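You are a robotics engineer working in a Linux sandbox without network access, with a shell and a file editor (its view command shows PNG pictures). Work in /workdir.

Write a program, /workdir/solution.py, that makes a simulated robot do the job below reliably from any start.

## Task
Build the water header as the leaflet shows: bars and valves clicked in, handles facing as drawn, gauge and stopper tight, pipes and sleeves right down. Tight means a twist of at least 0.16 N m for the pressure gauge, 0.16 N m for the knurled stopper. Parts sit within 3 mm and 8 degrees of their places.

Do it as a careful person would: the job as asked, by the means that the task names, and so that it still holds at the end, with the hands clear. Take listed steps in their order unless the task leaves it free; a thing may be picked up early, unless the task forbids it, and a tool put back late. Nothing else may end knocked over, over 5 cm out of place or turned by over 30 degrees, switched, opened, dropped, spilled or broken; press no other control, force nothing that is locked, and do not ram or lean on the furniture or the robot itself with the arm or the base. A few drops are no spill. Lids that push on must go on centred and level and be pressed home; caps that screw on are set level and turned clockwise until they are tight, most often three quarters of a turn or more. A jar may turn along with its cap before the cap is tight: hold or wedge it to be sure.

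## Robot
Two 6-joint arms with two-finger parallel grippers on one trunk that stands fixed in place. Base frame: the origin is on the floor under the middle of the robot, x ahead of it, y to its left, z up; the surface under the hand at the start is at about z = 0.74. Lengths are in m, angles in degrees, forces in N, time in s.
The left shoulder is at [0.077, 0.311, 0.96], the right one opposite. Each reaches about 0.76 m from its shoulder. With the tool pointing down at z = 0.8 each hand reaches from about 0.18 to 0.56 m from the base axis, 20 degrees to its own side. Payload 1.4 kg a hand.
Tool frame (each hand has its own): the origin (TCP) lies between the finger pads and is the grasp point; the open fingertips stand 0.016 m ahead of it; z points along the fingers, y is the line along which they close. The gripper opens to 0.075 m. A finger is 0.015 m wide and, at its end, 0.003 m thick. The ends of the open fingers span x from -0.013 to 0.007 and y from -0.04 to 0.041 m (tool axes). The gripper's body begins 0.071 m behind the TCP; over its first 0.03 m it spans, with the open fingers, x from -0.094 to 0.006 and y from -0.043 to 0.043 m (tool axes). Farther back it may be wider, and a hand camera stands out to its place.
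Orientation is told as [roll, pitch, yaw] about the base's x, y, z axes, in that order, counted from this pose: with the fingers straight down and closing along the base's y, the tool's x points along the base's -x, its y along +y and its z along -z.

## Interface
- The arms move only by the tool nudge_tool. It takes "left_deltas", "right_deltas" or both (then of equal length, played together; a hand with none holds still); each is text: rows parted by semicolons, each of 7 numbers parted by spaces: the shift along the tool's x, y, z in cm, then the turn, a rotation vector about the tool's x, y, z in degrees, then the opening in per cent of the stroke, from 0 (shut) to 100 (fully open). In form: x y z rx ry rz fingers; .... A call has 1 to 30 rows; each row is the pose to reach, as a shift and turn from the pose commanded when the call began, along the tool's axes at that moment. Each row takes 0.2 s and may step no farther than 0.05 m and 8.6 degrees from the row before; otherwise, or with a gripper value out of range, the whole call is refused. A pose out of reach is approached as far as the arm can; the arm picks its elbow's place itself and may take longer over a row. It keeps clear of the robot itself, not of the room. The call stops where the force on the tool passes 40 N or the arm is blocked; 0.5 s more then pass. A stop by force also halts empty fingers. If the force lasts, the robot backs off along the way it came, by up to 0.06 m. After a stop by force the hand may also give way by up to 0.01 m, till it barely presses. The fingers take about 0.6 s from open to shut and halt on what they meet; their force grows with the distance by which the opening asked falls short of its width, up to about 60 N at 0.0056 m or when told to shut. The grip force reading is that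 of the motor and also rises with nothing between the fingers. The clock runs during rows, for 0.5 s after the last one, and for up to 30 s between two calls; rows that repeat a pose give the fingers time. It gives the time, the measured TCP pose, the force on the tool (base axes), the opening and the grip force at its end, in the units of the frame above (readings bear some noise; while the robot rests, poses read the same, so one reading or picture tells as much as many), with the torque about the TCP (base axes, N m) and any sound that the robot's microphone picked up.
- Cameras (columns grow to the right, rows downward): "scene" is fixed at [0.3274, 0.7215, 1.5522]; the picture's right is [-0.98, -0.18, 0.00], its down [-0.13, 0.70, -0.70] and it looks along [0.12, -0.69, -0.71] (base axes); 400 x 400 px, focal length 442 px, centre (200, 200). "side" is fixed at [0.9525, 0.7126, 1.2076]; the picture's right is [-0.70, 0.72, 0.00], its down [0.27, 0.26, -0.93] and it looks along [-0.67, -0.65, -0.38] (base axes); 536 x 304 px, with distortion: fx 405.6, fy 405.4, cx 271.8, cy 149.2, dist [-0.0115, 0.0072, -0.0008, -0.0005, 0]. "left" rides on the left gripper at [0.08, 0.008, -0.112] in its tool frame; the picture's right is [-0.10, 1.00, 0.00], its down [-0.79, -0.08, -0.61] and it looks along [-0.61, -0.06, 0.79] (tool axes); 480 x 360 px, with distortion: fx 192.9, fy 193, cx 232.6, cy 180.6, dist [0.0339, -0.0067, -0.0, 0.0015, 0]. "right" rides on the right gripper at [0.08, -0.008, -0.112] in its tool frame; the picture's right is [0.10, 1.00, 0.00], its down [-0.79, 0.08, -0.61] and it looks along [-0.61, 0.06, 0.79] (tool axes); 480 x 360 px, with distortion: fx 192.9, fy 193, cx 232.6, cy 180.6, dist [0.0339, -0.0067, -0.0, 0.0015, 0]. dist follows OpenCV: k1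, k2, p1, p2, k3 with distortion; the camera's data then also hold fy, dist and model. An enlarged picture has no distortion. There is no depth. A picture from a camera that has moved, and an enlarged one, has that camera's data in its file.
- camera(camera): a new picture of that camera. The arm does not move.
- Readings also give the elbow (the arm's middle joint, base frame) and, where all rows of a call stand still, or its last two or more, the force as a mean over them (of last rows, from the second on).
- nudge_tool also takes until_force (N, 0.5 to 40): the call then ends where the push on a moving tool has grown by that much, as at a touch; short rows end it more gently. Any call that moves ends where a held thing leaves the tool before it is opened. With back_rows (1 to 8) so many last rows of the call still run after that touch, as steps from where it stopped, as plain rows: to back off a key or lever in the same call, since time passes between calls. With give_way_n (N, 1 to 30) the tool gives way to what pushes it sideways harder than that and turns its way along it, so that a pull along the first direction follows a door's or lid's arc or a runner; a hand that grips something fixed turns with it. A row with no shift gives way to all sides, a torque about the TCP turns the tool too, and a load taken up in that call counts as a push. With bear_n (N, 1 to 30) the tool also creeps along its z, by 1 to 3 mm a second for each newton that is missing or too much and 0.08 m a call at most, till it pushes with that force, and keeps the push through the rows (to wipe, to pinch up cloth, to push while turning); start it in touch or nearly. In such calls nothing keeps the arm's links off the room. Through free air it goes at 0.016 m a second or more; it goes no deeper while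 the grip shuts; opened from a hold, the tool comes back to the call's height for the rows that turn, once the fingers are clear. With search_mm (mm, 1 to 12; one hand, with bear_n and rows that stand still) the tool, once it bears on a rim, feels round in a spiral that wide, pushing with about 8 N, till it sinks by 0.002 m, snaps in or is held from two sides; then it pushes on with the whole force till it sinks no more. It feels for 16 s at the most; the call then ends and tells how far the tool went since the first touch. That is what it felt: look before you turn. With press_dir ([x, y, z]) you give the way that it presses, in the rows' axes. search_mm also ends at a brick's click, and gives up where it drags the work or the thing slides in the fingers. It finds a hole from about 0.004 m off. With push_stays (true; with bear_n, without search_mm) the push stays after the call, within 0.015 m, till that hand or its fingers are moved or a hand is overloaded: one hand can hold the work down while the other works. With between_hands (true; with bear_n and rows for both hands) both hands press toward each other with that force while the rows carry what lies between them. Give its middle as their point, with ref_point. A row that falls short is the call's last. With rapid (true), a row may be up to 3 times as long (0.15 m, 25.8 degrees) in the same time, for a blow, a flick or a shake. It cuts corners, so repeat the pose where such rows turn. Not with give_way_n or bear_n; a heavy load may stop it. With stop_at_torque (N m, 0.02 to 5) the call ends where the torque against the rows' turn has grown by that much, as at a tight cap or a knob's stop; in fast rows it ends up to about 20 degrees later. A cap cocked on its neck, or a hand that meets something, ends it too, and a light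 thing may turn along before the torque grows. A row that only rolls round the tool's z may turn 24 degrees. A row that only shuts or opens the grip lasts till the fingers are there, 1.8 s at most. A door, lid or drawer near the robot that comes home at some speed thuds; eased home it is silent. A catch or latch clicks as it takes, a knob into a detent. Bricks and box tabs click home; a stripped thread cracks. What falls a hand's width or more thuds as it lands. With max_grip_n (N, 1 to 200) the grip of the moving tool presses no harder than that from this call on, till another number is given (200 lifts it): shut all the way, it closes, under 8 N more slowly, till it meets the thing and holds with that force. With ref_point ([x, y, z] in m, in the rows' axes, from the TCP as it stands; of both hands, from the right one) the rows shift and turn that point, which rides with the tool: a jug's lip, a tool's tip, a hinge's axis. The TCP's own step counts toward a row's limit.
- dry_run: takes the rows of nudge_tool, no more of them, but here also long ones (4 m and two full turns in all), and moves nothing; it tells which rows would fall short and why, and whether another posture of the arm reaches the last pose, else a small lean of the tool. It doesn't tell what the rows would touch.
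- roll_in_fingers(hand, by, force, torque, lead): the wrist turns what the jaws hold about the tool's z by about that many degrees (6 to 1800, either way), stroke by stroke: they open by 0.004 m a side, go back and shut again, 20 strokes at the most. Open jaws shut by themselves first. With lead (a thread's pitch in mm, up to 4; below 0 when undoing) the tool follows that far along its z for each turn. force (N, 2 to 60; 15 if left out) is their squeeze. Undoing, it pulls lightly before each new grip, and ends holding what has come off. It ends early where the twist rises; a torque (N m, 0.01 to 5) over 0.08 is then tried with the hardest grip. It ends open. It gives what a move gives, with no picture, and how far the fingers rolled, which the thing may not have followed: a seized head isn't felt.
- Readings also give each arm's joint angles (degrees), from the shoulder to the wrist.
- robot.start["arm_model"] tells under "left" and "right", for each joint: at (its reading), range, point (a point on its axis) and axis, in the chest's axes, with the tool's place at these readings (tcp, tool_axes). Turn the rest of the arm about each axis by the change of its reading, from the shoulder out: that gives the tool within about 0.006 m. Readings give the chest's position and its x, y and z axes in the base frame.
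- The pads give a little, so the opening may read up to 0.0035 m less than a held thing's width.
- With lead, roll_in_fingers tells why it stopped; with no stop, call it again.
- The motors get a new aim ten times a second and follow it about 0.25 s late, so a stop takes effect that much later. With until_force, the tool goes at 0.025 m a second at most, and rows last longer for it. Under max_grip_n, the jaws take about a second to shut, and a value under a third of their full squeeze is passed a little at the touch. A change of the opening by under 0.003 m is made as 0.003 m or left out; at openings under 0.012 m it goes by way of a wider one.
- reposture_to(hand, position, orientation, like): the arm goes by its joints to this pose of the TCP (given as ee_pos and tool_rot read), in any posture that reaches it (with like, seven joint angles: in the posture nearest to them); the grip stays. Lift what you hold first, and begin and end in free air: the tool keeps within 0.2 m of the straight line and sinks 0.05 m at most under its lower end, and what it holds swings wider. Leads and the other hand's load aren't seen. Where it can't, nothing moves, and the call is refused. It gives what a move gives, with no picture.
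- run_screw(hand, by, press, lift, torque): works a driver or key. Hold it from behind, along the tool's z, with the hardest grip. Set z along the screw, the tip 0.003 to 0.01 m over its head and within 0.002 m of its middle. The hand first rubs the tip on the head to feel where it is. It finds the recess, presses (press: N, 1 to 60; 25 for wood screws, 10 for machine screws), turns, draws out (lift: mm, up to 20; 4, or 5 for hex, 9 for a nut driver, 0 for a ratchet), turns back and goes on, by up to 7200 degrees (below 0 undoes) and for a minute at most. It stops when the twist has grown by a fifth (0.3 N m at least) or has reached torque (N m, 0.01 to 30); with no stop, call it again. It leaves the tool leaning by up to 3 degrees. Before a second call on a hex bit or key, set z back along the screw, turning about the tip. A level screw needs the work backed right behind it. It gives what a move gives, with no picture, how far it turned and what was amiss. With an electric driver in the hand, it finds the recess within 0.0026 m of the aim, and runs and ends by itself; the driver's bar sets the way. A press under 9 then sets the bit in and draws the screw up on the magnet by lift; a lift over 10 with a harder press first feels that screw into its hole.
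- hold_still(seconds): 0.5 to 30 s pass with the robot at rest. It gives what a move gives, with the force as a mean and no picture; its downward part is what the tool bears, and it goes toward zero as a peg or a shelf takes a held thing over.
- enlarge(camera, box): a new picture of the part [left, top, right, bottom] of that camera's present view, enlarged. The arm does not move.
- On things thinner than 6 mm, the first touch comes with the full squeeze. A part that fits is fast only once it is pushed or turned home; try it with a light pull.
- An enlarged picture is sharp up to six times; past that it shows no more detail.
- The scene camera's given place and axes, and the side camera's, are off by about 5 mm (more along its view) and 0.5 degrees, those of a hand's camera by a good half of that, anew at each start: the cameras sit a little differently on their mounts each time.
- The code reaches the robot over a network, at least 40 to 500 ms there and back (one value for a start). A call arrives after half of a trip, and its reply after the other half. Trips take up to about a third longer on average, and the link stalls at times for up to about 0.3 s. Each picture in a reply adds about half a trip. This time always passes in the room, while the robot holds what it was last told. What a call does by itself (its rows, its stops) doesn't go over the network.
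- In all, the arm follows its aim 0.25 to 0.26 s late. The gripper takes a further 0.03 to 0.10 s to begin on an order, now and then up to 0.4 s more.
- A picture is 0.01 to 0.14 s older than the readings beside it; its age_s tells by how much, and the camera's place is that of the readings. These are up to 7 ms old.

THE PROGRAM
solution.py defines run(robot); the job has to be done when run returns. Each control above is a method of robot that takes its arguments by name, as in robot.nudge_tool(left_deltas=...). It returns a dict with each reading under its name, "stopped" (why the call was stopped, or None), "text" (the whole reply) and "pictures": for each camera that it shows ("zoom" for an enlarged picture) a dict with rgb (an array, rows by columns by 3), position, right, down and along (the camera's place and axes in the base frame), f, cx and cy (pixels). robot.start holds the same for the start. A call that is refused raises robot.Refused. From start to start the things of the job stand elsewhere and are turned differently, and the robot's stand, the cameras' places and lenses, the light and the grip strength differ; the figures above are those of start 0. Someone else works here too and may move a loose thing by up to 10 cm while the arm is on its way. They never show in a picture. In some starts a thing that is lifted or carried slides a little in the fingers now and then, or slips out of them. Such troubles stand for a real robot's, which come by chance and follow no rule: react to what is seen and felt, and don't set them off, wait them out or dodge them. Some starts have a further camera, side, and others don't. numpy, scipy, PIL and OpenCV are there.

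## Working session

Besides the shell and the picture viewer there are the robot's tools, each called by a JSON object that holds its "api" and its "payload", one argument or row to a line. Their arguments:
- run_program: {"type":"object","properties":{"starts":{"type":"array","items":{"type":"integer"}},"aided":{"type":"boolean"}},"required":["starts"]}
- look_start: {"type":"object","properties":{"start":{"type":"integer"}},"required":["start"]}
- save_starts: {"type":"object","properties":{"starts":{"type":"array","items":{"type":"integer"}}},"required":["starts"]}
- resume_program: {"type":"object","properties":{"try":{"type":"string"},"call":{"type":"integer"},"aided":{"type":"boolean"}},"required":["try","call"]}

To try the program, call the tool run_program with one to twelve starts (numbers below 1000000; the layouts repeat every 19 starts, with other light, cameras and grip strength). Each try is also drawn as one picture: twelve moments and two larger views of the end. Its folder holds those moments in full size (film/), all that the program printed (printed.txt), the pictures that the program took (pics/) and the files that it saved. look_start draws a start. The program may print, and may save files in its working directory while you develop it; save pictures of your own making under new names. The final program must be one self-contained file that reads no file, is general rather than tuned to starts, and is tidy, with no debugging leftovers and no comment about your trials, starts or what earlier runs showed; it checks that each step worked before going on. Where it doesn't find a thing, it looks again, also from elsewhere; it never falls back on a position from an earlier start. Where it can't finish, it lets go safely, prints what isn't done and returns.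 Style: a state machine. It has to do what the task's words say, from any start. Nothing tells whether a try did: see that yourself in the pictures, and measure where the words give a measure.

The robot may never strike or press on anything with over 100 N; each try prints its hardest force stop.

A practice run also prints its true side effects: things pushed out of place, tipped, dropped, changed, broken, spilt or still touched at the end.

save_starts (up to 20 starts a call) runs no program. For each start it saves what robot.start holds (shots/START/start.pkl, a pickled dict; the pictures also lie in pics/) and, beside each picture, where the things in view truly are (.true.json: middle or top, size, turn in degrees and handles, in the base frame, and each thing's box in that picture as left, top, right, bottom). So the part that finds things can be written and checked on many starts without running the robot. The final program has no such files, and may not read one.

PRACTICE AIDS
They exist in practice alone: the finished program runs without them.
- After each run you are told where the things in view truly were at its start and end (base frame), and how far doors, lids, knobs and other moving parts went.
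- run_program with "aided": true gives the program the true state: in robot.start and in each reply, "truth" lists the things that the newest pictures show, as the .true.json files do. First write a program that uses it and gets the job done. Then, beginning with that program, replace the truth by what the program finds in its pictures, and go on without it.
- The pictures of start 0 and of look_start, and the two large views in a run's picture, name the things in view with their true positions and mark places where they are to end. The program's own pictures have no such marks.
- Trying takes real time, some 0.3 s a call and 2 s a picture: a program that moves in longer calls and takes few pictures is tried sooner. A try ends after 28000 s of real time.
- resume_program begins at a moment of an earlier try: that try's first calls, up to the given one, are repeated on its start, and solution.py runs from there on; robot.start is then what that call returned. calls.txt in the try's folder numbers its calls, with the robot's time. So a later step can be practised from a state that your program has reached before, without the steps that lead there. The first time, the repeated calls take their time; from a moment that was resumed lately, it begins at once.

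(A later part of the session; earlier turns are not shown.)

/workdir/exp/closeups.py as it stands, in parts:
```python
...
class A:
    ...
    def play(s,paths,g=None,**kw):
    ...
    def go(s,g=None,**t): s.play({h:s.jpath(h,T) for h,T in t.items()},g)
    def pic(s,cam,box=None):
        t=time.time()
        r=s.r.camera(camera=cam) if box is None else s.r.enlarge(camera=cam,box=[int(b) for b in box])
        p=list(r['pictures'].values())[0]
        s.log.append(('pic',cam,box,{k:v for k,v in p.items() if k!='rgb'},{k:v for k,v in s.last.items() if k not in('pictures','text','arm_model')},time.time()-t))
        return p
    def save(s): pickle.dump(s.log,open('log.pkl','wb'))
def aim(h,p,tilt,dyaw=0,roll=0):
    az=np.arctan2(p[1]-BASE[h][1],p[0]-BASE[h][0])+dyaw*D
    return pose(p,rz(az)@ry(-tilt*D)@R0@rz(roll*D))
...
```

```bash
cd /workdir; cat src/25_colours.py src/30_vision.py dev.py; cat exp/base0.py; cat exp/measure0.py
```

```text
# ---------------------------------------------------------------- colours

COLOUR_LOW, COLOUR_STEP, COLOUR_CELLS = np.array([-0.9, -1.9, 2.2]), np.array([0.03, 0.04, 0.2]), (90, 78, 19)
LIKENESS = np.ones((np.prod(COLOUR_CELLS), 10), np.float32)


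# ---------------------------------------------------------------- pictures

def colour_features(rgb):
    """Redness, blueness and brightness on log scales."""
    logs = np.log(np.maximum(rgb, 0) + np.float32(8))
    return np.stack([logs[..., 0] - logs[..., 1], logs[..., 2] - logs[..., 1], logs.mean(-1)], -1)


class View:
    """A picture without distortion, and the pose of the camera on its mount."""

    def __init__(self, picture, mount=None):
        self.f, self.centre = picture["f"], np.array([picture["cx"], picture["cy"]]) - 0.5
        self.rgb = np.asarray(picture["rgb"], np.float32)
        self.size = np.array(self.rgb.shape[1::-1])
        if "dist" in picture:
            lens, ideal = (np.array([[self.f, 0, self.centre[0]], [0, fy, self.centre[1]], [0, 0, 1]])
                           for fy in (picture["fy"], self.f))
            maps = cv2.initUndistortRectifyMap(lens, np.array(picture["dist"], float), None, ideal,
                                               tuple(self.size), cv2.CV_32FC1)
            self.rgb = cv2.remap(self.rgb, *maps, cv2.INTER_CUBIC, borderMode=cv2.BORDER_REPLICATE)
        self.frame = pose(picture["position"], nearest_turn(np.c_[picture["right"], picture["down"], picture["along"]]))
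        self.mount, self.tint, self.blurred = mount, np.zeros(3), {}

    @property
    def eye(self):
        return self.frame[:3, 3]

    def project(self, points):
        local = (points - self.eye) @ self.frame[:3, :3]
        depth = np.maximum(local[..., 2], 1e-4)
        return local[..., :2] * (self.f / depth)[..., None] + self.centre, depth

    def rays(self, pixels):
        flat = (pixels - self.centre) / self.f
        return unit(np.concatenate([flat, np.ones_like(flat[..., :1])], -1)) @ self.frame[:3, :3].T

    def holds(self, pixels, margin=3):
        return ((pixels > margin) & (pixels < self.size - 1 - margin)).all(-1)

    def sample(self, pixels, blur):
        blur = round(2 * blur) / 2 + 0.2
        if blur not in self.blurred:
            self.blurred[blur] = cv2.GaussianBlur(self.rgb, (0, 0), blur)
        return cv2.remap(self.blurred[blur], pixels.astype(np.float32), None, cv2.INTER_LINEAR,
                         borderMode=cv2.BORDER_REPLICATE)

    def likeness(self, rgb):
        """For each colour, its row in the table LIKENESS."""
        cells = (colour_features(rgb) - self.tint - COLOUR_LOW) / COLOUR_STEP + 0.5
        return np.ravel_multi_index(tuple(np.moveaxis(cells.astype(int), -1, 0)), COLOUR_CELLS, mode="clip")


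def nearest_turn(matrix):
    u, _, v = np.linalg.svd(matrix)
    return u @ v


class Outline:
    """The edges that a scene should show in a view, and the evidence across each of them."""

    STEPS = 14

    def __init__(self, view, scene, wanted):
        self.view, self.scene = view, scene
        rows = [np.zeros((0, 8))]
        pixels, depth = view.project(scene.centre)
        shown = view.holds(pixels, -(2 * view.f * scene.reach / depth)[:, None])
        for i in np.nonzero(shown & (scene.crisp > 0) & wanted[scene.owner])[0]:
            rows.append(self.candidates(i))
        rows = np.vstack(rows)
        pixels, depth = view.project(rows[:, :3])
        along = (view.project(rows[:, :3] + 1e-4 * rows[:, 3:6])[0] - pixels) * (depth / view.f / 1e-4)[:, None]
        keep = view.holds(pixels, 4) & (depth > 0.04) & (norm(along) > 0.3)
        rows, pixels, depth, along = rows[keep], pixels[keep], depth[keep], along[keep]
        solid, scale = rows[:, 6].astype(int), view.f / depth
        across = unit(along) @ [[0, 1], [-1, 0]]
        side = np.maximum(1.0, 0.6 * MM * scale)
        one, two = (scene.cast(view.eye, view.rays(pixels + s * side[:, None] * across)) for s in (-1, 1))
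        front = norm(rows[:, :3] - view.eye) - 2 * MM - 3 * side / scale
        keep = (one[1] == solid) | (two[1] == solid)
        for hit in (one, two):
            keep &= (hit[1] == solid) | (hit[0] > front)
        step = abs(one[0] - two[0]) > 4 * MM + 6 * side / scale
        keep &= (one[2] != two[2]) | step | ((one[3] * two[3]).sum(1) < 0.7)
        self.points, self.pixels, self.across = rows[keep, :3], pixels[keep], across[keep]
        self.solid, self.scale, self.owner = solid[keep], scale[keep], scene.owner[solid[keep]]
        self.materials = np.c_[one[2], two[2]][keep]
        self.own = np.c_[one[1] == solid, two[1] == solid][keep]
        self.plain = self.materials[:, 0] == self.materials[:, 1]
        self.length = (rows[:, 7] * np.minimum(norm(along), 1))[keep] * scene.crisp[self.solid]
        self.length *= np.where(self.plain, 0.35, 1)
        slope = ((self.pixels - view.centre) * self.across).sum(1) / view.f
        self.pull = (np.c_[self.across, -slope] * self.scale[:, None]) @ view.frame[:3, :3].T

    def candidates(self, i):
        """Rows of point, direction, solid and length for the edges of a solid that face the camera."""
        solid, frame = self.scene.solids[i], self.scene.frame[i]
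        eye = (self.view.eye - frame[:3, 3]) @ frame[:3, :3]
        stride = int(np.clip(max(3.5 * norm(eye) / self.view.f, solid.reach / 25) / MM, 2, 9))
        edges = solid.edges[stride // 2::stride]
        sight = eye - edges[:, :3]
        edges = edges[((sight * edges[:, 6:9]).sum(1) > 0) | ((sight * edges[:, 9:]).sum(1) > 0), :6]
        if 0 < solid.radius < norm(eye[:2]):
            count = int(2 * solid.half[2] / (stride * MM))
            levels = np.outer((np.arange(count) - (count - 1) / 2) * stride * MM, Z)
            for sign in (-1, 1):
                angle = np.arctan2(eye[1], eye[0]) + sign * np.arccos(solid.radius / norm(eye[:2]))
                line = levels + solid.radius * np.array([np.cos(angle), np.sin(angle), 0])
                edges = np.vstack([edges, np.c_[line, np.tile(Z, (count, 1))]])
        return np.c_[carry(frame, edges[:, :3]), edges[:, 3:] @ frame[:3, :3].T,
                     np.tile([i, stride * MM], (len(edges), 1))]

    def measure(self, reach):
        """Looks for edges up to reach (pixels, for each point) to both sides."""
        view, n = self.view, self.STEPS
        self.step = np.clip(reach / (n - 4), np.maximum(0.6, 0.2 * MM * self.scale), None)
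        self.evidence = self.offsets = np.zeros((len(self.points), 2 * n - 5))
        if not len(self.points):
            return
        line = self.pixels[:, None] + (np.arange(-n, n + 1) * self.step[:, None])[..., None] * self.across[:, None]
        aside = (self.across @ [[0, 1], [-1, 0]] * np.maximum(1.2, 0.6 * MM * self.scale)[:, None])[:, None]
        lanes = [view.sample(line + s * aside, 0.45 * np.median(self.step) + 0.2) for s in (-1, 0, 1)]
        colours = sum(lanes) / 3
        level = colours[:, 1:-1].mean(-1) + 25
        slope = norm(colours[:, 2:] - colours[:, :-2])
        drift = norm(lanes[2] - lanes[0])[:, 1:-1] * (self.step[:, None] / norm(aside))
        left, middle, right = slope[:, 1:-3], slope[:, 2:-2], slope[:, 3:-1]
        contrast = (np.maximum(slope - 1.2 * drift, 0) / level)[:, 2:-2]
        peak = (middle >= left) & (middle > right)
        cells = view.likeness(colours)
        before, after = cells[:, :-6], cells[:, 6:]
        first, second = self.materials[:, :1], self.materials[:, 1:]
        floor = np.where(self.own, 0.15, 0.5)
        fits = (np.maximum(LIKENESS[before, first], floor[:, :1]) * np.maximum(LIKENESS[after, second], floor[:, 1:]))
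        spills = np.maximum(LIKENESS[after, first] - LIKENESS[after, second],
                            LIKENESS[before, second] - LIKENESS[before, first])
        self.evidence = peak * contrast ** 2 / (contrast ** 2 + 0.07 ** 2) * fits * (1 - 0.7 * np.clip(spills, 0, 1))
        fine = np.clip((left - right) / (2 * (left - 2 * middle + right) - 1e-6), -0.5, 0.5)
        self.offsets = (np.arange(3 - n, n - 2) + fine) * self.step[:, None]

    def match(self, shift, width):
        """For edges shifted by so many pixels: where their evidence lies, and how much there is."""
        weights = self.evidence * np.exp(-0.5 * ((self.offsets - shift[:, None]) / width[:, None]) ** 2)
        sharp = weights ** 2
        best = weights.max(1, initial=0)
        return (sharp * self.offsets).sum(1) / (sharp.sum(1) + 1e-12), best * 1.25 / (best + 0.25)

    def profile(self, width):
        """Evidence as a function of the shift in steps, widened for a coarse search."""
        n = self.evidence.shape[1]
        kernel = np.exp(-0.5 * ((np.arange(-2, n + 2)[:, None] - np.arange(n)) / width) ** 2)
        kernel[[0, -1]] = 0
        return (self.evidence[:, None] * kernel).max(2, initial=0) * self.length[:, None]


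class Fit:
    """Moves the camera mounts and the bodies, as far as their covariances allow, onto the edges seen."""

    def __init__(self, views, bodies, wanted=None):
        self.views, self.bodies = views, bodies
        self.wanted = np.array([wanted is None or b in wanted for b in bodies])
        nodes = [v.mount for v in views] + [b for b, w in zip(bodies, self.wanted) if w and self.in_sight(b)]
        self.nodes = [n for n in dict.fromkeys(nodes) if n is not None and n.cov is not None]
        self.slots = {n: slice(6 * i, 6 * i + 6) for i, n in enumerate(self.nodes)}
        self.prior = np.zeros((6 * len(self.nodes),) * 2)
        for node, slot in self.slots.items():
            self.prior[slot, slot] = np.linalg.inv(node.cov)
        self.moved = np.zeros(len(self.prior))
        self.cov = np.linalg.inv(self.prior)

    def in_sight(self, body):
        for view in self.views:
            pixel, depth = view.project(body.middle)
            if view.holds(pixel, -1.5 * view.f * body.shape.size / depth):
                return True
        return False

    def run(self, searches=1, rounds=2):
        for i in range(searches):
            self.observe(self.cov * 0.2 ** i, 2.6)
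            self.apply(self.settle(self.search(0.45 ** i), (1.6, 1.2)))
        for i in range(rounds):
            self.observe(self.cov, 0)
            self.apply(self.settle(0 * self.moved, (3, 2, 1.5, 1.5) if i == 0 else (2, 1.5, 1.3)))
        return self

    def commit(self):
        """Keeps what was learnt as the bodies' new covariances."""
        for node, slot in self.slots.items():
            node.cov = self.posterior[slot, slot]
        return self

    def observe(self, cov, sigmas):
        scene = Scene(self.bodies)
        self.outlines = [Outline(view, scene, self.wanted) for view in self.views]
        self.slopes = [self.slope(outline) for outline in self.outlines]
        for outline, slope in zip(self.outlines, self.slopes):
            outline.measure(sigmas * np.sqrt(np.maximum((slope @ cov * slope).sum(1), 0)))

    def slope(self, outline):
        """How far each edge point moves across itself for each twist of each node."""
        out = np.zeros((len(outline.points), len(self.moved)))
        for node, slot in self.slots.items():
            rides = np.array([b is node or b.holder is node for b in self.bodies], float)
            sign = (rides - (outline.view.mount is node))[outline.owner]
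            rows = np.nonzero(sign)[0]
            pull = outline.pull[rows] * sign[rows, None]
            out[rows, slot] = np.c_[pull, np.cross(outline.points[rows] - node.middle, pull)]
        return out

    def search(self, spread):
        """A random search, node by node, for the twists with the most evidence."""
        slope = np.vstack([s / o.step[:, None] for s, o in zip(self.slopes, self.outlines)]).astype(np.float32)
        profiles = [np.vstack([o.profile(width) for o in self.outlines]) for width in (2.0, 1.0)]
        twist, last = 0 * self.moved, profiles[0].shape[1] - 1
        for node, slot in self.slots.items():
            rows = np.nonzero(slope[:, slot].any(1))[0]
            stride = 1 + len(rows) // 500
            rows = rows[::stride]
            base = slope[rows] @ twist + last / 2 + 0.5
            root, best = np.linalg.cholesky(node.cov) * spread, np.zeros((1, 6))
            for size, count, profile in ((1.1, 700, 0), (0.4, 300, 0), (0.2, 200, 1), (0.1, 200, 1)):
                tries = np.vstack([best, best[RNG.integers(len(best), size=count)]
                                   + size * RNG.normal(size=(count, 6)) @ root.T])
                cells = np.clip(base + tries.astype(np.float32) @ slope[rows, slot].T, 0, last).astype(int)
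                gain = profiles[profile][rows, cells].sum(1) * stride / (4 * MM)
                total = tries + self.moved[slot]
                best = tries[np.argsort(0.3 * (total @ self.prior[slot, slot] * total).sum(1) - gain)[:8]]
            twist[slot] = best[0]
        return twist

    def settle(self, twist, widths):
        for width in widths:
            matrix, vector = self.prior.copy(), -self.prior @ self.moved
            found, length = np.zeros((2, len(self.bodies)))
            for outline, slope in zip(self.outlines, self.slopes):
                offset, share = outline.match(slope @ twist, width * outline.step + 0.15 * MM * outline.scale)
                noise = (0.4 * outline.step) ** 2 + 0.3 ** 2 + (0.2 * MM * outline.scale) ** 2
                outline.offset, outline.share = offset, share
                outline.weight = share * outline.length / (8 * MM) / noise
                matrix += slope.T * outline.weight @ slope
                vector += slope.T @ (outline.weight * offset)
                found += np.bincount(outline.owner, share * outline.length, len(found))
                length += np.bincount(outline.owner, outline.length, len(found))
            twist = np.linalg.solve(matrix, vector)
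        self.posterior = np.linalg.inv(matrix)
        for i in np.nonzero(self.wanted)[0]:
            self.bodies[i].seen, self.bodies[i].support = length[i], found[i] / (length[i] + 1e-9)
        return twist

    def apply(self, twist):
        self.moved += twist
        for node, slot in reversed(self.slots.items()):
            motion = twist_about(twist[slot], node.middle)
            riders = [b for b in self.bodies if b.holder is node] + [v for v in self.views if v.mount is node]
            for thing in [node] + riders:
                thing.frame = motion @ thing.frame


"""dev helpers: exec(open('/workdir/dev.py').read())"""
import glob, json, pickle, os, time, sys
for _f in sorted(glob.glob('/workdir/src/*.py')): exec(compile(open(_f).read(),_f,'exec'))
np.set_printoptions(precision=2,suppress=True,linewidth=170)
def load_pic(f):
    c=json.load(open(f[:-4]+'.json')); c['rgb']=cv2.imread(f)[...,::-1]; return c
def draw(view,bodies,k=1,outline=None,text=''):
    im=cv2.resize(np.clip(view.rgb[...,::-1],0,255).astype('u1'),None,fx=k,fy=k,interpolation=cv2.INTER_CUBIC)
    o=outline or Outline(view,Scene(bodies),np.ones(len(bodies),bool))
    sh=getattr(o,'share',np.ones(len(o.points)))
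    for p,s in zip((o.pixels+.5)*k-.5,sh):
        cv2.circle(im,(int(p[0]*16),int(p[1]*16)),10,(0,255,0) if s>.4 else (255,0,255),-1,cv2.LINE_AA,4)
    cv2.putText(im,text,(3,12),0,.42,(255,255,0))
    return im
def sheet(ims,cols,out='/workdir/tmp/m.png'):
    h=max(i.shape[0] for i in ims); w=max(i.shape[1] for i in ims); M=np.zeros((-(-len(ims)//cols)*h,cols*w,3),'u1')
    for k,i in enumerate(ims): r,c=divmod(k,cols); M[r*h:r*h+i.shape[0],c*w:c*w+i.shape[1]]=i
    cv2.imwrite(out,M)
import numpy as np, pickle, json, time, cv2, os
from scipy.spatial.transform import Rotation as Rot
D=np.pi/180
R0=np.diag([-1.,1,-1])
def rpy(r): return Rot.from_euler('xyz',r,degrees=True).as_matrix()@R0
def rx(a): c,s=np.cos(a),np.sin(a); return np.array([[1,0,0],[0,c,-s],[0,s,c]])
def ry(a): c,s=np.cos(a),np.sin(a); return np.array([[c,0,s],[0,1,0],[-s,0,c]])
def rz(a): c,s=np.cos(a),np.sin(a); return np.array([[c,-s,0],[s,c,0],[0,0,1]])
def pose(p,R): T=np.eye(4); T[:3,:3]=R; T[:3,3]=p; return T
BASE={'left':np.array([.06,.3,.96]),'right':np.array([.06,-.3,.96])}
L1,L2,L3,BEND=.264,.25224,.074,np.arctan2(.06,.245)
TOOL=np.array([.044,0,.1663])
LO=np.array([-148,-88,2,-88,-88,-118])*D; HI=np.array([148,118,175,88,88,118])*D
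def fk(h,q):
    Rz=rz(q[0]); a=[q[1],q[1]+q[2]-BEND,q[1]+q[2]+q[3]]
    W=BASE[h]+Rz@np.array([.02+L1*np.sin(a[0])+L2*np.sin(a[1])+L3*np.sin(a[2]),0,L1*np.cos(a[0])+L2*np.cos(a[1])+L3*np.cos(a[2])])
    R=Rz@ry(a[2])@rx(q[4])@rz(q[5])
    return pose(W+R@TOOL,R)
def ik(h,T):
    W=T[:3,3]-T[:3,:3]@TOOL-BASE[h]; a=np.arctan2(W[1],W[0]); M=rz(-a)@T[:3,:3]
    s=np.arcsin(-M[1,2]); p=np.arctan2(M[0,2],M[2,2])%(2*np.pi); r=np.arctan2(M[1,0],M[1,1])
    x=np.hypot(W[0],W[1])-.02-L3*np.sin(p); z=W[2]-L3*np.cos(p)
    c=(x*x+z*z-L1*L1-L2*L2)/(2*L1*L2)
    if abs(c)>.985: return None
    e=np.arccos(c); q1=np.arctan2(x,z)-np.arctan2(L2*np.sin(e),L1+L2*np.cos(e))
    q=np.array([a,q1,e+BEND,p-q1-e-BEND,s,r])
    return q if (q>LO+2*D).all() and (q<HI-2*D).all() else None
class A:
    def __init__(s,robot):
        s.r=robot; s.last=robot.start; s.log=[]
        s.cmd={h:s.meas(h) for h in('left','right')}; s.g={'left':100,'right':100}
    def meas(s,h): return pose(s.last[h+'_ee_pos'],rpy(s.last[h+'_tool_rot']))
    def play(s,paths,g=None,**kw):
        n=max(len(p) for p in paths.values()); args={}
        for h,p in paths.items():
            if g is not None: s.g[h]=g
            p=p+[p[-1]]*(n-len(p)); rows=[]
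            for T in p:
                d=np.linalg.inv(s.cmd[h])@T
                rows.append('%.3f %.3f %.3f %.3f %.3f %.3f %.1f'%(*(d[:3,3]*100),*Rot.from_matrix(d[:3,:3]).as_rotvec(degrees=True),s.g[h]))
            args[h+'_deltas']=';'.join(rows); s.cmd[h]=p[-1]
        t=time.time()
        s.last=s.r.nudge_tool(**args,**kw)
        s.log.append(('move',dict(s.cmd),{k:v for k,v in s.last.items() if k not in('pictures',)},time.time()-t))
        if s.last['stopped']: print('STOPPED',s.last['stopped'])
    def jpath(s,h,T,hold=1):
        q0=ik(h,s.cmd[h]); q1=ik(h,T)
        if q1 is None: print('unreachable',h,T[:3,3]); return [s.cmd[h]]
        for n in range(1,30):
            P=[fk(h,q0+(q1-q0)*k/n) for k in range(n+1)]
            if all(np.linalg.norm(a[:3,3]-b[:3,3])<.048 and Rot.from_matrix(a[:3,:3].T@b[:3,:3]).magnitude()<8.4*D for a,b in zip(P,P[1:])): break
        return P[1:]+[P[-1]]*hold
    def go(s,g=None,**t): s.play({h:s.jpath(h,T) for h,T in t.items()},g)
    def pic(s,cam,box=None):
        t=time.time()
        r=s.r.camera(camera=cam) if box is None else s.r.enlarge(camera=cam,box=[int(b) for b in box])
        p=list(r['pictures'].values())[0]
        s.log.append(('pic',cam,box,{k:v for k,v in p.items() if k!='rgb'},{k:v for k,v in s.last.items() if k not in('pictures','text','arm_model')},time.time()-t))
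        return p
    def save(s): pickle.dump(s.log,open('log.pkl','wb'))
def aim(h,p,tilt,dyaw=0,roll=0):
    az=np.arctan2(p[1]-BASE[h][1],p[0]-BASE[h][0])+dyaw*D
    return pose(p,rz(az)@ry(-tilt*D)@R0@rz(roll*D))
exec(open('/workdir/dev.py').read())
def yawed(x,y,z,a): return pose([x,y,z],turn(Z*a*DEG))
def truth_frame(shape,c,yaw): 
    R=turn(Z*(yaw+90)*DEG); return pose(np.array(c)-R@shape.middle,R)
def scene17():
    B=[Body('bench',BENCH_TOP,pose([0,0,.74])),Body('board',BOARD,yawed(.545,.09,.74,0),doubt(5,.01,.01,1))]
    T=yawed(.467,-.231,.74,-1.4); B.append(Body('tray',PARTS_TRAY,T,doubt(3,.01,.01,1)))
    B.append(Body('ptray',PIPE_TRAY,yawed(.465,.43,.74,7.6),doubt(6,.01,.01,1)))
    for t in json.load(open('/workdir/shots/17/pics/000_scene.true.json'))['things']:
        n=t['name']; col=RED if('red' in n or 'hot' in n) else BLUE
        s=PIPES[col] if 'pipe' in n else SLEEVE if 'sleeve' in n else BARS[col] if 'bar' in n else VALVES[col]
        F=truth_frame(s,t['centre'],t['yaw'])
        if 'cold' in n: R=F[:3,:3]@turn(Y*-90*DEG); F=pose(np.array(t['centre'])-R@s.middle,R)
        B.append(Body(n,s,F,doubt(.35,.1,.1,.5)))
    B.append(Body('gauge',GAUGE,T@pose([.07,.04,.006]),doubt(3,2,1,1))); B.append(Body('stopper',STOPPER,T@pose([.07,-.06,.006]),doubt(3,2,1,1)))
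    return B
CAM={h:pose([.08,s*.008,-.112],nearest_turn(np.c_[[-s*.0995,.995,0],[-.788,-s*.0788,-.611],[-.608,-s*.0608,.7917]])) for h,s in(('left',1),('right',-1))}
def groups(d,last=80):
    G=[]
    for f in sorted(glob.glob(d+'/pics/*.png')):
        n=os.path.basename(f)
        if n[:3]=='000' or int(n[:3])>last: continue
        if 'zoom' not in n: G.append((n[4:-4],[]))
        G[-1][1].append(f)
    return G
def hand(view,h,w=.075):
    T=view.frame@inverse(CAM[h]); palm=Body('palm',PALM,T,doubt(5,5,2.5,2.5))
    return [palm]+[Body('finger',FINGERS[s],T@pose([0,s*w/2,0]),None,palm) for s in(-1,1)]
if __name__=='__main__':
    B=scene17(); ims=[]
    for h,fs in groups('/workdir/runs/007_start17'):
        v=View(load_pic(fs[0])); H=hand(v,h); v.mount=H[0]; T0=H[0].frame; t=time.time()
        covs=[b.cov for b in B]
        for b in B: b.cov=None
        f=Fit([v],B+H,B).run(3,1)
        for b,c in zip(B,covs): b.cov=c
        d=difference(H[0].frame,T0); print(h,d[:3]/MM,d[3:]/DEG,round(time.time()-t,2),len(f.outlines[0].points))
        ims.append(draw(v,B+H,text=fs[0][-14:]))
    sheet(ims,4)
```

```bash
cd /workdir; ls runs/007_start17 runs/005_start0 shots/0 shots/0/pics pics start0/pics; cat exp/closeups.py | tail -70; cat solution.py | tail -30; cat tmp/mont.py; cat runs/007_start17/printed.txt | head -30; nproc; free -g
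```

```text
pics:

runs/005_start0:
calls.txt
film.png
log.pkl
printed.txt
solution.py

runs/007_start17:
calls.txt
film.png
printed.txt
solution.py

shots/0:
pics
start.pkl

shots/0/pics:
000_left.json
000_left.png
000_left.true.json
000_right.json
000_right.png
000_right.true.json
000_scene.json
000_scene.png
000_scene.true.json
000_side.json
000_side.png
000_side.true.json

start0/pics:
000_left.json
000_left.png
000_right.json
000_right.png
000_scene.json
000_scene.png
000_side.json
000_side.png
        s.log.append(('pic',cam,box,{k:v for k,v in p.items() if k!='rgb'},{k:v for k,v in s.last.items() if k not in('pictures','text','arm_model')},time.time()-t))
        return p
    def save(s): pickle.dump(s.log,open('log.pkl','wb'))
def aim(h,p,tilt,dyaw=0,roll=0):
    az=np.arctan2(p[1]-BASE[h][1],p[0]-BASE[h][0])+dyaw*D
    return pose(p,rz(az)@ry(-tilt*D)@R0@rz(roll*D))
def zoom(a,h,pic,P,size,vmax=165):
    d=np.array(P)-pic['position']; z=d@pic['along']
    H,W=pic['rgb'].shape[:2]
    u=pic['cx']+pic['f']*(d@pic['right'])/z; v=pic['cy']+pic['f']*(d@pic['down'])/z
    if z<0 or not(30<u<W-30 and 15<v<vmax): return
    w=min(max(50,size*pic['f']/z/2),W/2-1); hh=w*H/W
    u=np.clip(u,w,W-w); v=np.clip(v,hh,H-hh)
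    a.pic(h,[u-w,v-hh,u+w,v+hh])
def look(h,P,tilt,dy,z=.87):
    for zz in (z,z+.02,z+.04):
        T=aim(h,P,tilt,dy); R=T[:3,:3]
        ray=R@np.array([-np.sin(17*D),0,np.cos(17*D)]); c=R@np.array([.08,0,-.112])
        cz=zz+c[2]; cam=np.array(P)+ray*(cz-P[2])/ray[2]
        T[:3,3]=cam-c
        if ik(h,T) is not None and cam[0]>.2 and cam[1]>-.5: return T
def run(robot):
    a=A(robot); t=time.time()
    np.set_printoptions(precision=2,suppress=True,linewidth=170)
    park={'left':aim('left',[.3,.45,1.0],10),'right':aim('right',[.3,-.4,1.0],10)}
    clips=[[.505,.185,.77],[.505,-.02,.77],[.595,.16,.79],[.595,.0,.79]]
    jobs=[('right',[.46,-.23,.77],[([.462,-.181,.78],.09),([.39,-.23,.765],.07),([.535,-.19,.77],.08),([.535,-.29,.76],.07),([.51,-.41,.755],.1)]),
          ('right',[.55,.05,.77],[(c,.1) for c in clips]),
          ('left',[.55,.12,.77],[(c,.1) for c in clips]),
          ('left',[.45,.38,.77],[([.47,.37,.78],.1),([.455,.49,.78],.12),([.54,.42,.8],.15),([.41,.37,.77],.1),([.37,.22,.77],.12)])]
    prev='right'
    for h,P,Z in jobs:
        if h!=prev: a.go(**{prev:park[prev]}); prev=h
        for tilt,dy in[(0,0),(25,40),(25,-40),(38,0)]:
            T=look(h,P,tilt,dy,.87 if h=='right' else .89)
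            if T is None: print('skip',h,P,tilt,dy); continue
            a.go(**{h:T}); pic=a.pic(h)
            for p,s in Z: zoom(a,h,pic,p,s)
    a.go(left=park['left'])
    a.go(right=aim('right',[.56,-.15,.90],30,-10)); pic=a.pic('right'); zoom(a,'right',pic,[.69,-.15,.80],.13,200)
    side=robot.start['pictures']['side']; P=np.array([.42,-.12,.98]); v=side['position']-P; v/=np.linalg.norm(v); print(side['position'])
    for ax,g in((1,100),(0,100),(0,0)):
        best=None
        for sg in(1,-1):
            for ang in range(-60,61,10):
                z=np.array([0,0,-1.]); z-=v*(z@v); z/=np.linalg.norm(z); z=Rot.from_rotvec(v*ang*D).apply(z)
                R=np.c_[np.cross(sg*v,z),sg*v,z] if ax==1 else np.c_[sg*v,np.cross(z,sg*v),z]
                if ik('right',pose(P,R)) is not None and(best is None or abs(ang)<best[0]): best=(abs(ang),pose(P,R))
        if best:
            a.go(g,right=best[1]); T=best[1]
            zoom(a,'side',side,(T@[-.02,0,-.11,1])[:3],.55,1e3); zoom(a,'side',side,(T@[-.02,0,-.04,1])[:3],.26,1e3)
    a.go(100,right=aim('right',[.5,-.05,.9],35))
    for g in (100,50,25,0):
        a.play({'right':[a.cmd['right']]},g); print(g,a.last['right_gripper_width']); a.pic('right',[150,110,320,238])
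    rng=np.random.default_rng(0); h='right'
    T0=aim(h,[.54,.0,.89],38); band=np.array([.4,1.1,1.1,.8,.8,.8])*D
    hi=band.copy(); lo=-band.copy()
    for k in range(8):
        T=T0.copy(); T[:3,3]+=rng.normal(0,.004,3); qt=ik(h,T)
        for it in range(4):
            qm=ik(h,a.meas(h)); qc=ik(h,a.cmd[h]); e=qt-qm
            mv=abs(e)>.06*D
            q=np.where(mv,qt+np.where(e>0,hi,lo),qc)
            a.play({h:[fk(h,q)]*2})
            q2=ik(h,a.meas(h)); moved=abs(q2-qm)>.08*D
            off=q-q2
            hi=np.where(mv&(e>0),off,hi); lo=np.where(mv&(e<0),off,lo)
            print(k,it,'mm',(a.meas(h)[:3,3]-T[:3,3])*1e3,'need',e/D,'got',(q2-qm)/D,'off',off/D)
    a.save()
    print(time.time()-t,time.ctime())
        r=s.r.camera(camera=cam) if box is None else s.r.enlarge(camera=cam,box=[int(b) for b in box])
        p=list(r['pictures'].values())[0]
        s.log.append(('pic',cam,box,{k:v for k,v in p.items() if k!='rgb'},{k:v for k,v in s.last.items() if k not in('pictures','text','arm_model')},time.time()-t))
        return p
    def save(s): pickle.dump(s.log,open('log.pkl','wb'))
def aim(h,p,tilt,dyaw=0,roll=0):
    az=np.arctan2(p[1]-BASE[h][1],p[0]-BASE[h][0])+dyaw*D
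    return pose(p,rz(az)@ry(-tilt*D)@R0@rz(roll*D))
def zoom(a,h,pic,P,size,vmax=165):
    d=np.array(P)-pic['position']; z=d@pic['along']
    H,W=pic['rgb'].shape[:2]
    u=pic['cx']+pic['f']*(d@pic['right'])/z; v=pic['cy']+pic['f']*(d@pic['down'])/z
    if z<0 or not(30<u<W-30 and 15<v<vmax): return
    w=min(max(50,size*pic['f']/z/2),W/2-1); hh=w*H/W
    u=np.clip(u,w,W-w); v=np.clip(v,hh,H-hh)
    a.pic(h,[u-w,v-hh,u+w,v+hh])
def run(robot):
    a=A(robot)
    side=robot.start['pictures']['side']; P=np.array([.36,.30,.92]); v=side['position']-P; v/=np.linalg.norm(v)
    for ax,g in((1,100),(1,0),(0,100),(0,25)):
        best=None
        for sg in(1,-1):
            for ang in range(-60,61,10):
                z=np.array([0,0,-1.]); z-=v*(z@v); z/=np.linalg.norm(z); z=Rot.from_rotvec(v*ang*D).apply(z)
                R=np.c_[np.cross(sg*v,z),sg*v,z] if ax==1 else np.c_[sg*v,np.cross(z,sg*v),z]
                if ik('left',pose(P,R)) is not None and(best is None or abs(ang)<best[0]): best=(abs(ang),pose(P,R))
        if best:
            a.go(g,left=best[1]); T=best[1]
            zoom(a,'side',side,(T@[-.02,0,-.11,1])[:3],.60,1e3); zoom(a,'side',side,(T@[-.02,0,-.04,1])[:3],.28,1e3)
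    a.save()
import cv2, numpy as np, sys
def mont(files,out,cols=2,scale=1.0):
    ims=[cv2.imread(f) for f in files]
    ims=[cv2.resize(i,None,fx=scale,fy=scale,interpolation=cv2.INTER_CUBIC) for i in ims]
    h=max(i.shape[0] for i in ims); w=max(i.shape[1] for i in ims)
    rows=(len(ims)+cols-1)//cols
    M=np.zeros((rows*h,cols*w,3),np.uint8)
    for k,i in enumerate(ims):
        r,c=divmod(k,cols)
        M[r*h:r*h+i.shape[0],c*w:c*w+i.shape[1]]=i
        cv2.putText(M,files[k][-28:],(c*w+3,r*h+12),cv2.FONT_HERSHEY_SIMPLEX,0.4,(0,255,0),1)
    cv2.imwrite(out,M)
if __name__=='__main__':
    mont(sys.argv[4:],sys.argv[1],int(sys.argv[2]),float(sys.argv[3]))
skip right [0.55, 0.05, 0.77] 0 0
skip right [0.55, 0.05, 0.77] 25 40
skip right [0.55, 0.05, 0.77] 25 -40
skip left [0.55, 0.12, 0.77] 0 0
[0.28 1.   1.17]
100 0.0748
50 0.0378
25 0.0187
0 0.0
Traceback (most recent call last):
  File "solution.py", line 121, in run
    a.play({h:[fk(h,q)]*2})
    ~~~~~~^^^^^^^^^^^^^^^^^
  File "solution.py", line 43, in play
    s.last=s.r.nudge_tool(**args,**kw)
           ~~~~~~~~~~~~~~^^^^^^^^^^^^^
Refused: row 1 steps farther than a row can; nothing moved
2
               total        used        free      shared  buff/cache   available
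Mem:               3           0           3           0           0           3
Swap:              0           0           0
```

View /workdir/tmp/m.png

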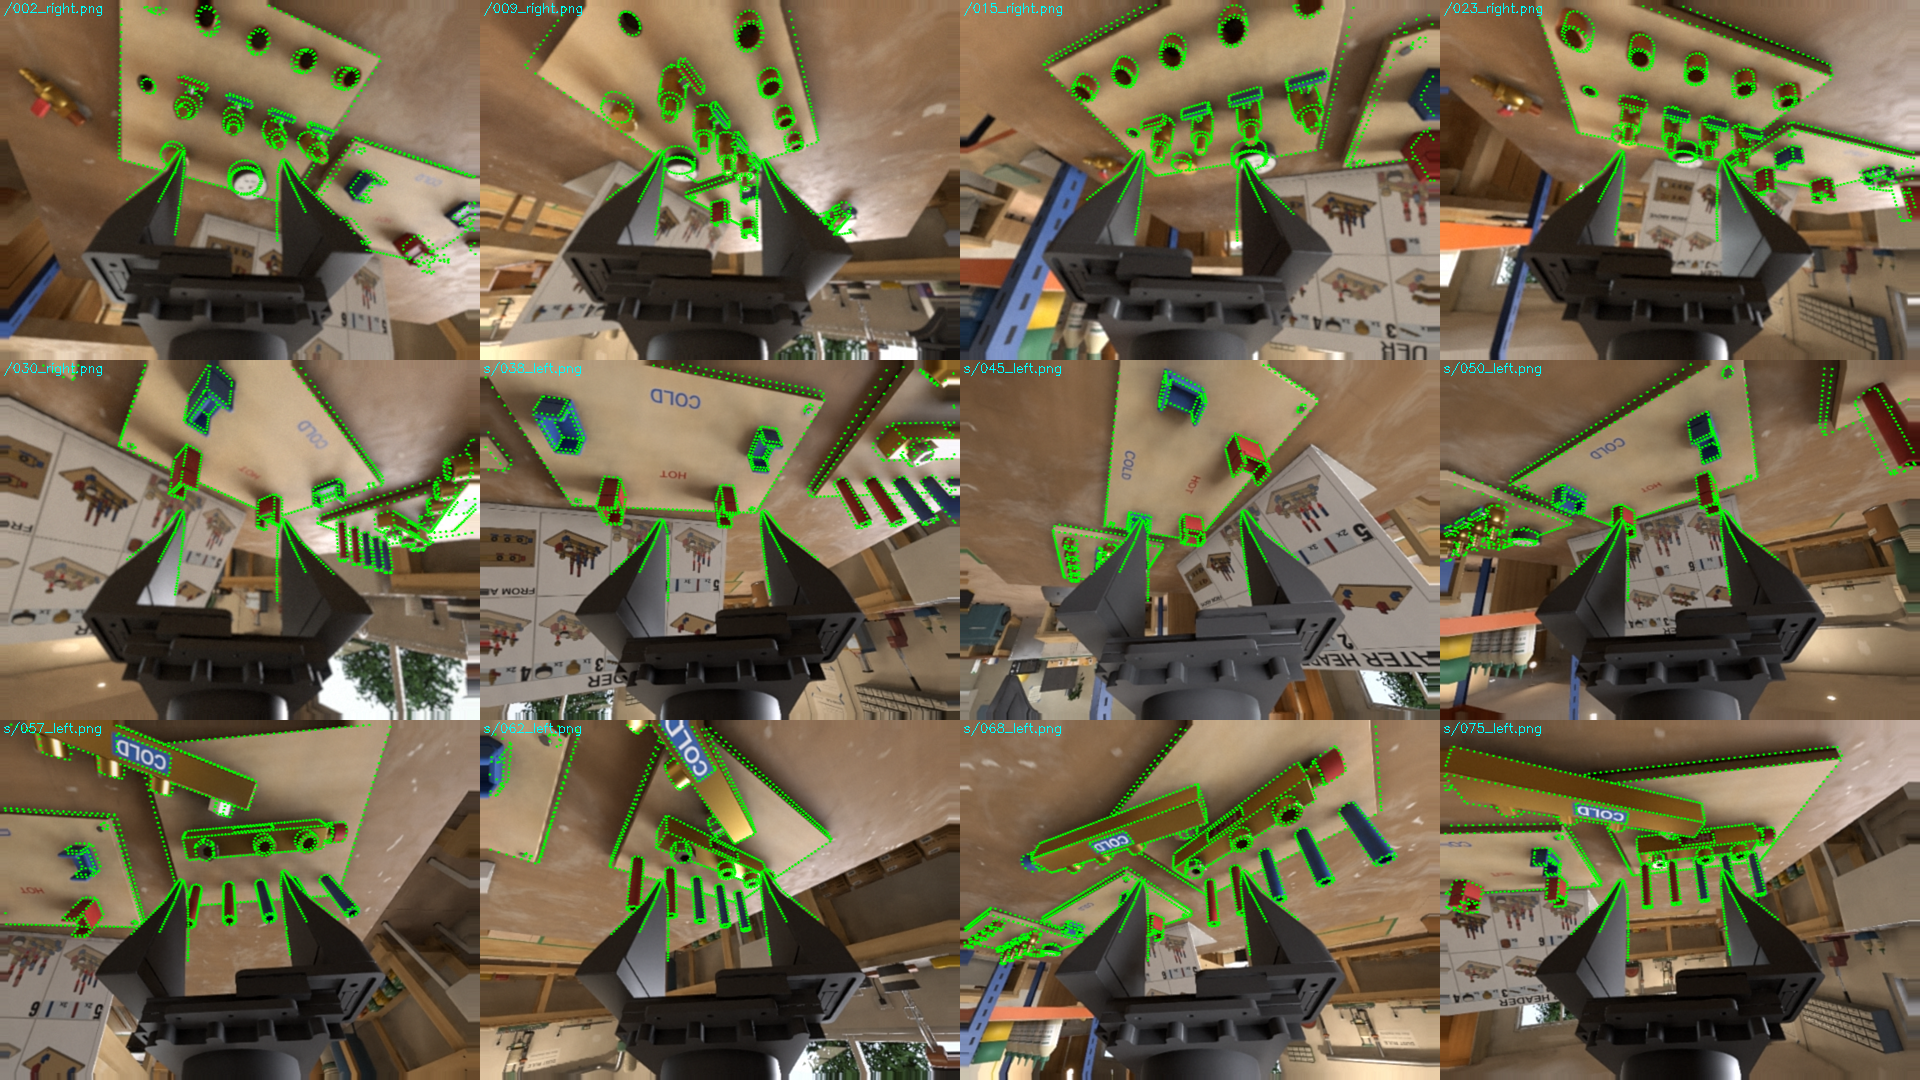

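```bash
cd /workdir
python3 - <<'E'
s=open('exp/closeups.py').read()
i=s.index("    side=robot.start['pictures']['side']"); 
s=s[:i]+'''    a.go(100,right=aim('right',[.5,-.05,.9],35))
    for g in (100,50,25,0):
        a.play({'right':[a.cmd['right']]},g); print(g,a.last['right_gripper_width']); a.pic('right'); a.pic('right',[150,110,320,238])
    a.save()
'''
open('solution.py','w').write(s)
E
cat runs/005_start0/solution.py | tail -32
```

```text
    def jpath(s,h,T,hold=1):
        q0=ik(h,s.cmd[h]); q1=ik(h,T)
        if q1 is None: print('unreachable',h,T[:3,3]); return [s.cmd[h]]
        for n in range(1,30):
            P=[fk(h,q0+(q1-q0)*k/n) for k in range(n+1)]
            if all(np.linalg.norm(a[:3,3]-b[:3,3])<.048 and Rot.from_matrix(a[:3,:3].T@b[:3,:3]).magnitude()<8.4*D for a,b in zip(P,P[1:])): break
        return P[1:]+[P[-1]]*hold
    def go(s,g=None,**t): s.play({h:s.jpath(h,T) for h,T in t.items()},g)
    def pic(s,cam,box=None):
        t=time.time()
        r=s.r.camera(camera=cam) if box is None else s.r.enlarge(camera=cam,box=[int(b) for b in box])
        p=list(r['pictures'].values())[0]
        s.log.append(('pic',cam,box,{k:v for k,v in p.items() if k!='rgb'},{k:v for k,v in s.last.items() if k not in('pictures','text','arm_model')},time.time()-t))
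        return p
    def save(s): pickle.dump(s.log,open('log.pkl','wb'))
def aim(h,p,tilt,dyaw=0,roll=0):
    az=np.arctan2(p[1]-BASE[h][1],p[0]-BASE[h][0])+dyaw*D
    return pose(p,rz(az)@ry(-tilt*D)@R0@rz(roll*D))
def run(robot):
    a=A(robot); t=time.time()
    print(os.getcwd(), time.ctime())
    for (x,y,z,tilt,dy) in [(.36,.42,.97,0,-15),(.52,.42,.97,15,-10),(.36,.20,.97,0,15),(.52,.20,.97,15,10)]:
        a.go(left=aim('left',[x,y,z],tilt,dy),right=aim('right',[x+.04,-y,z-.01],tilt*1.5+5,-dy))
        for h in ('left','right'):
            a.pic(h); a.pic(h,[100,0,366,200])
    a.go(left=aim('left',[.3,.4,1.0],10),right=aim('right',[.52,-.02,.93],25,-20))
    a.pic('right'); a.pic('right',[100,0,366,200])
    a.go(right=aim('right',[.3,-.4,1.0],10))
    a.go(left=aim('left',[.52,.02,.93],25,20))
    a.pic('left'); a.pic('left',[100,0,366,200])
    a.save()
    print(time.time()-t,time.ctime())
```

{"api": "run_program", "payload": {
  "starts": [17],
  "aided": true
}}

```text
start 17: the program ran to its end; ended at 56 s after 91 calls; force stops 0; side effects: none; picture: runs/010_start17/film.png
truly, at the start (base frame, m): blue pipe stub middle [0.524, 0.539, 0.796], turned -82.0 degrees; copper sleeve middle [0.389, -0.329, 0.764], turned -91.0 degrees; blue pipe stub middle [0.53, 0.49, 0.796], turned -82.0 degrees; copper sleeve middle [0.391, -0.279, 0.764], turned -91.0 degrees; blue pipe stub middle [0.537, 0.44, 0.796], turned -82.0 degrees; copper sleeve middle [0.392, -0.229, 0.764], turned -91.0 degrees; red pipe stub middle [0.543, 0.391, 0.796], turned -82.0 degrees; copper sleeve middle [0.393, -0.179, 0.764], turned -91.0 degrees; red pipe stub middle [0.55, 0.341, 0.796], turned -82.0 degrees; copper sleeve middle [0.394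, -0.129, 0.764], turned -91.0 degrees; cold water bar middle [0.389, 0.289, 0.77], turned 75.0 degrees; blue handled valve middle [0.463, -0.131, 0.778], turned -91.0 degrees; blue handled valve middle [0.462, -0.181, 0.778], turned -91.0 degrees; blue handled valve middle [0.461, -0.231, 0.778], turned -91.0 degrees; hot water bar middle [0.462, 0.431, 0.777], turned -82.0 degrees; red handled valve middle [0.459, -0.281, 0.778], turned -91.0 degrees
truly, at the end (base frame, m): blue pipe stub middle [0.524, 0.539, 0.796], turned -82.0 degrees; copper sleeve middle [0.389, -0.329, 0.764], turned -91.0 degrees; blue pipe stub middle [0.53, 0.49, 0.796], turned -82.0 degrees; copper sleeve middle [0.391, -0.279, 0.764], turned -91.0 degrees; blue pipe stub middle [0.537, 0.44, 0.796], turned -82.0 degrees; copper sleeve middle [0.392, -0.229, 0.764], turned -91.0 degrees; red pipe stub middle [0.543, 0.391, 0.796], turned -82.0 degrees; copper sleeve middle [0.393, -0.179, 0.764], turned -91.0 degrees; red pipe stub middle [0.55, 0.341, 0.796], turned -82.0 degrees; copper sleeve middle [0.394, -0.129, 0.764], turned -91.0 degrees; cold water bar middle [0.389, 0.289, 0.77], turned 75.0 degrees; blue handled valve middle [0.463, -0.131, 0.778], turned -91.0 degrees; blue handled valve middle [0.462, -0.181, 0.778], turned -91.0 degrees; blue handled valve middle [0.461, -0.231, 0.778], turned -91.0 degrees; hot water bar middle [0.462, 0.431, 0.777], turned -82.0 degrees; red handled valve middle [0.459, -0.281, 0.778], turned -91.0 degrees
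skip right [0.55, 0.05, 0.77] 0 0
skip right [0.55, 0.05, 0.77] 25 40
skip right [0.55, 0.05, 0.77] 25 -40
skip left [0.55, 0.12, 0.77] 0 0
100 0.075
50 0.0381
25 0.0189
0 0.0
```

```bash
cd /workdir; python3 tmp/mont.py tmp/m.png 4 1 $(ls data/close17/pics/*zoom.png | head -16)
```

```text
(no output)
```

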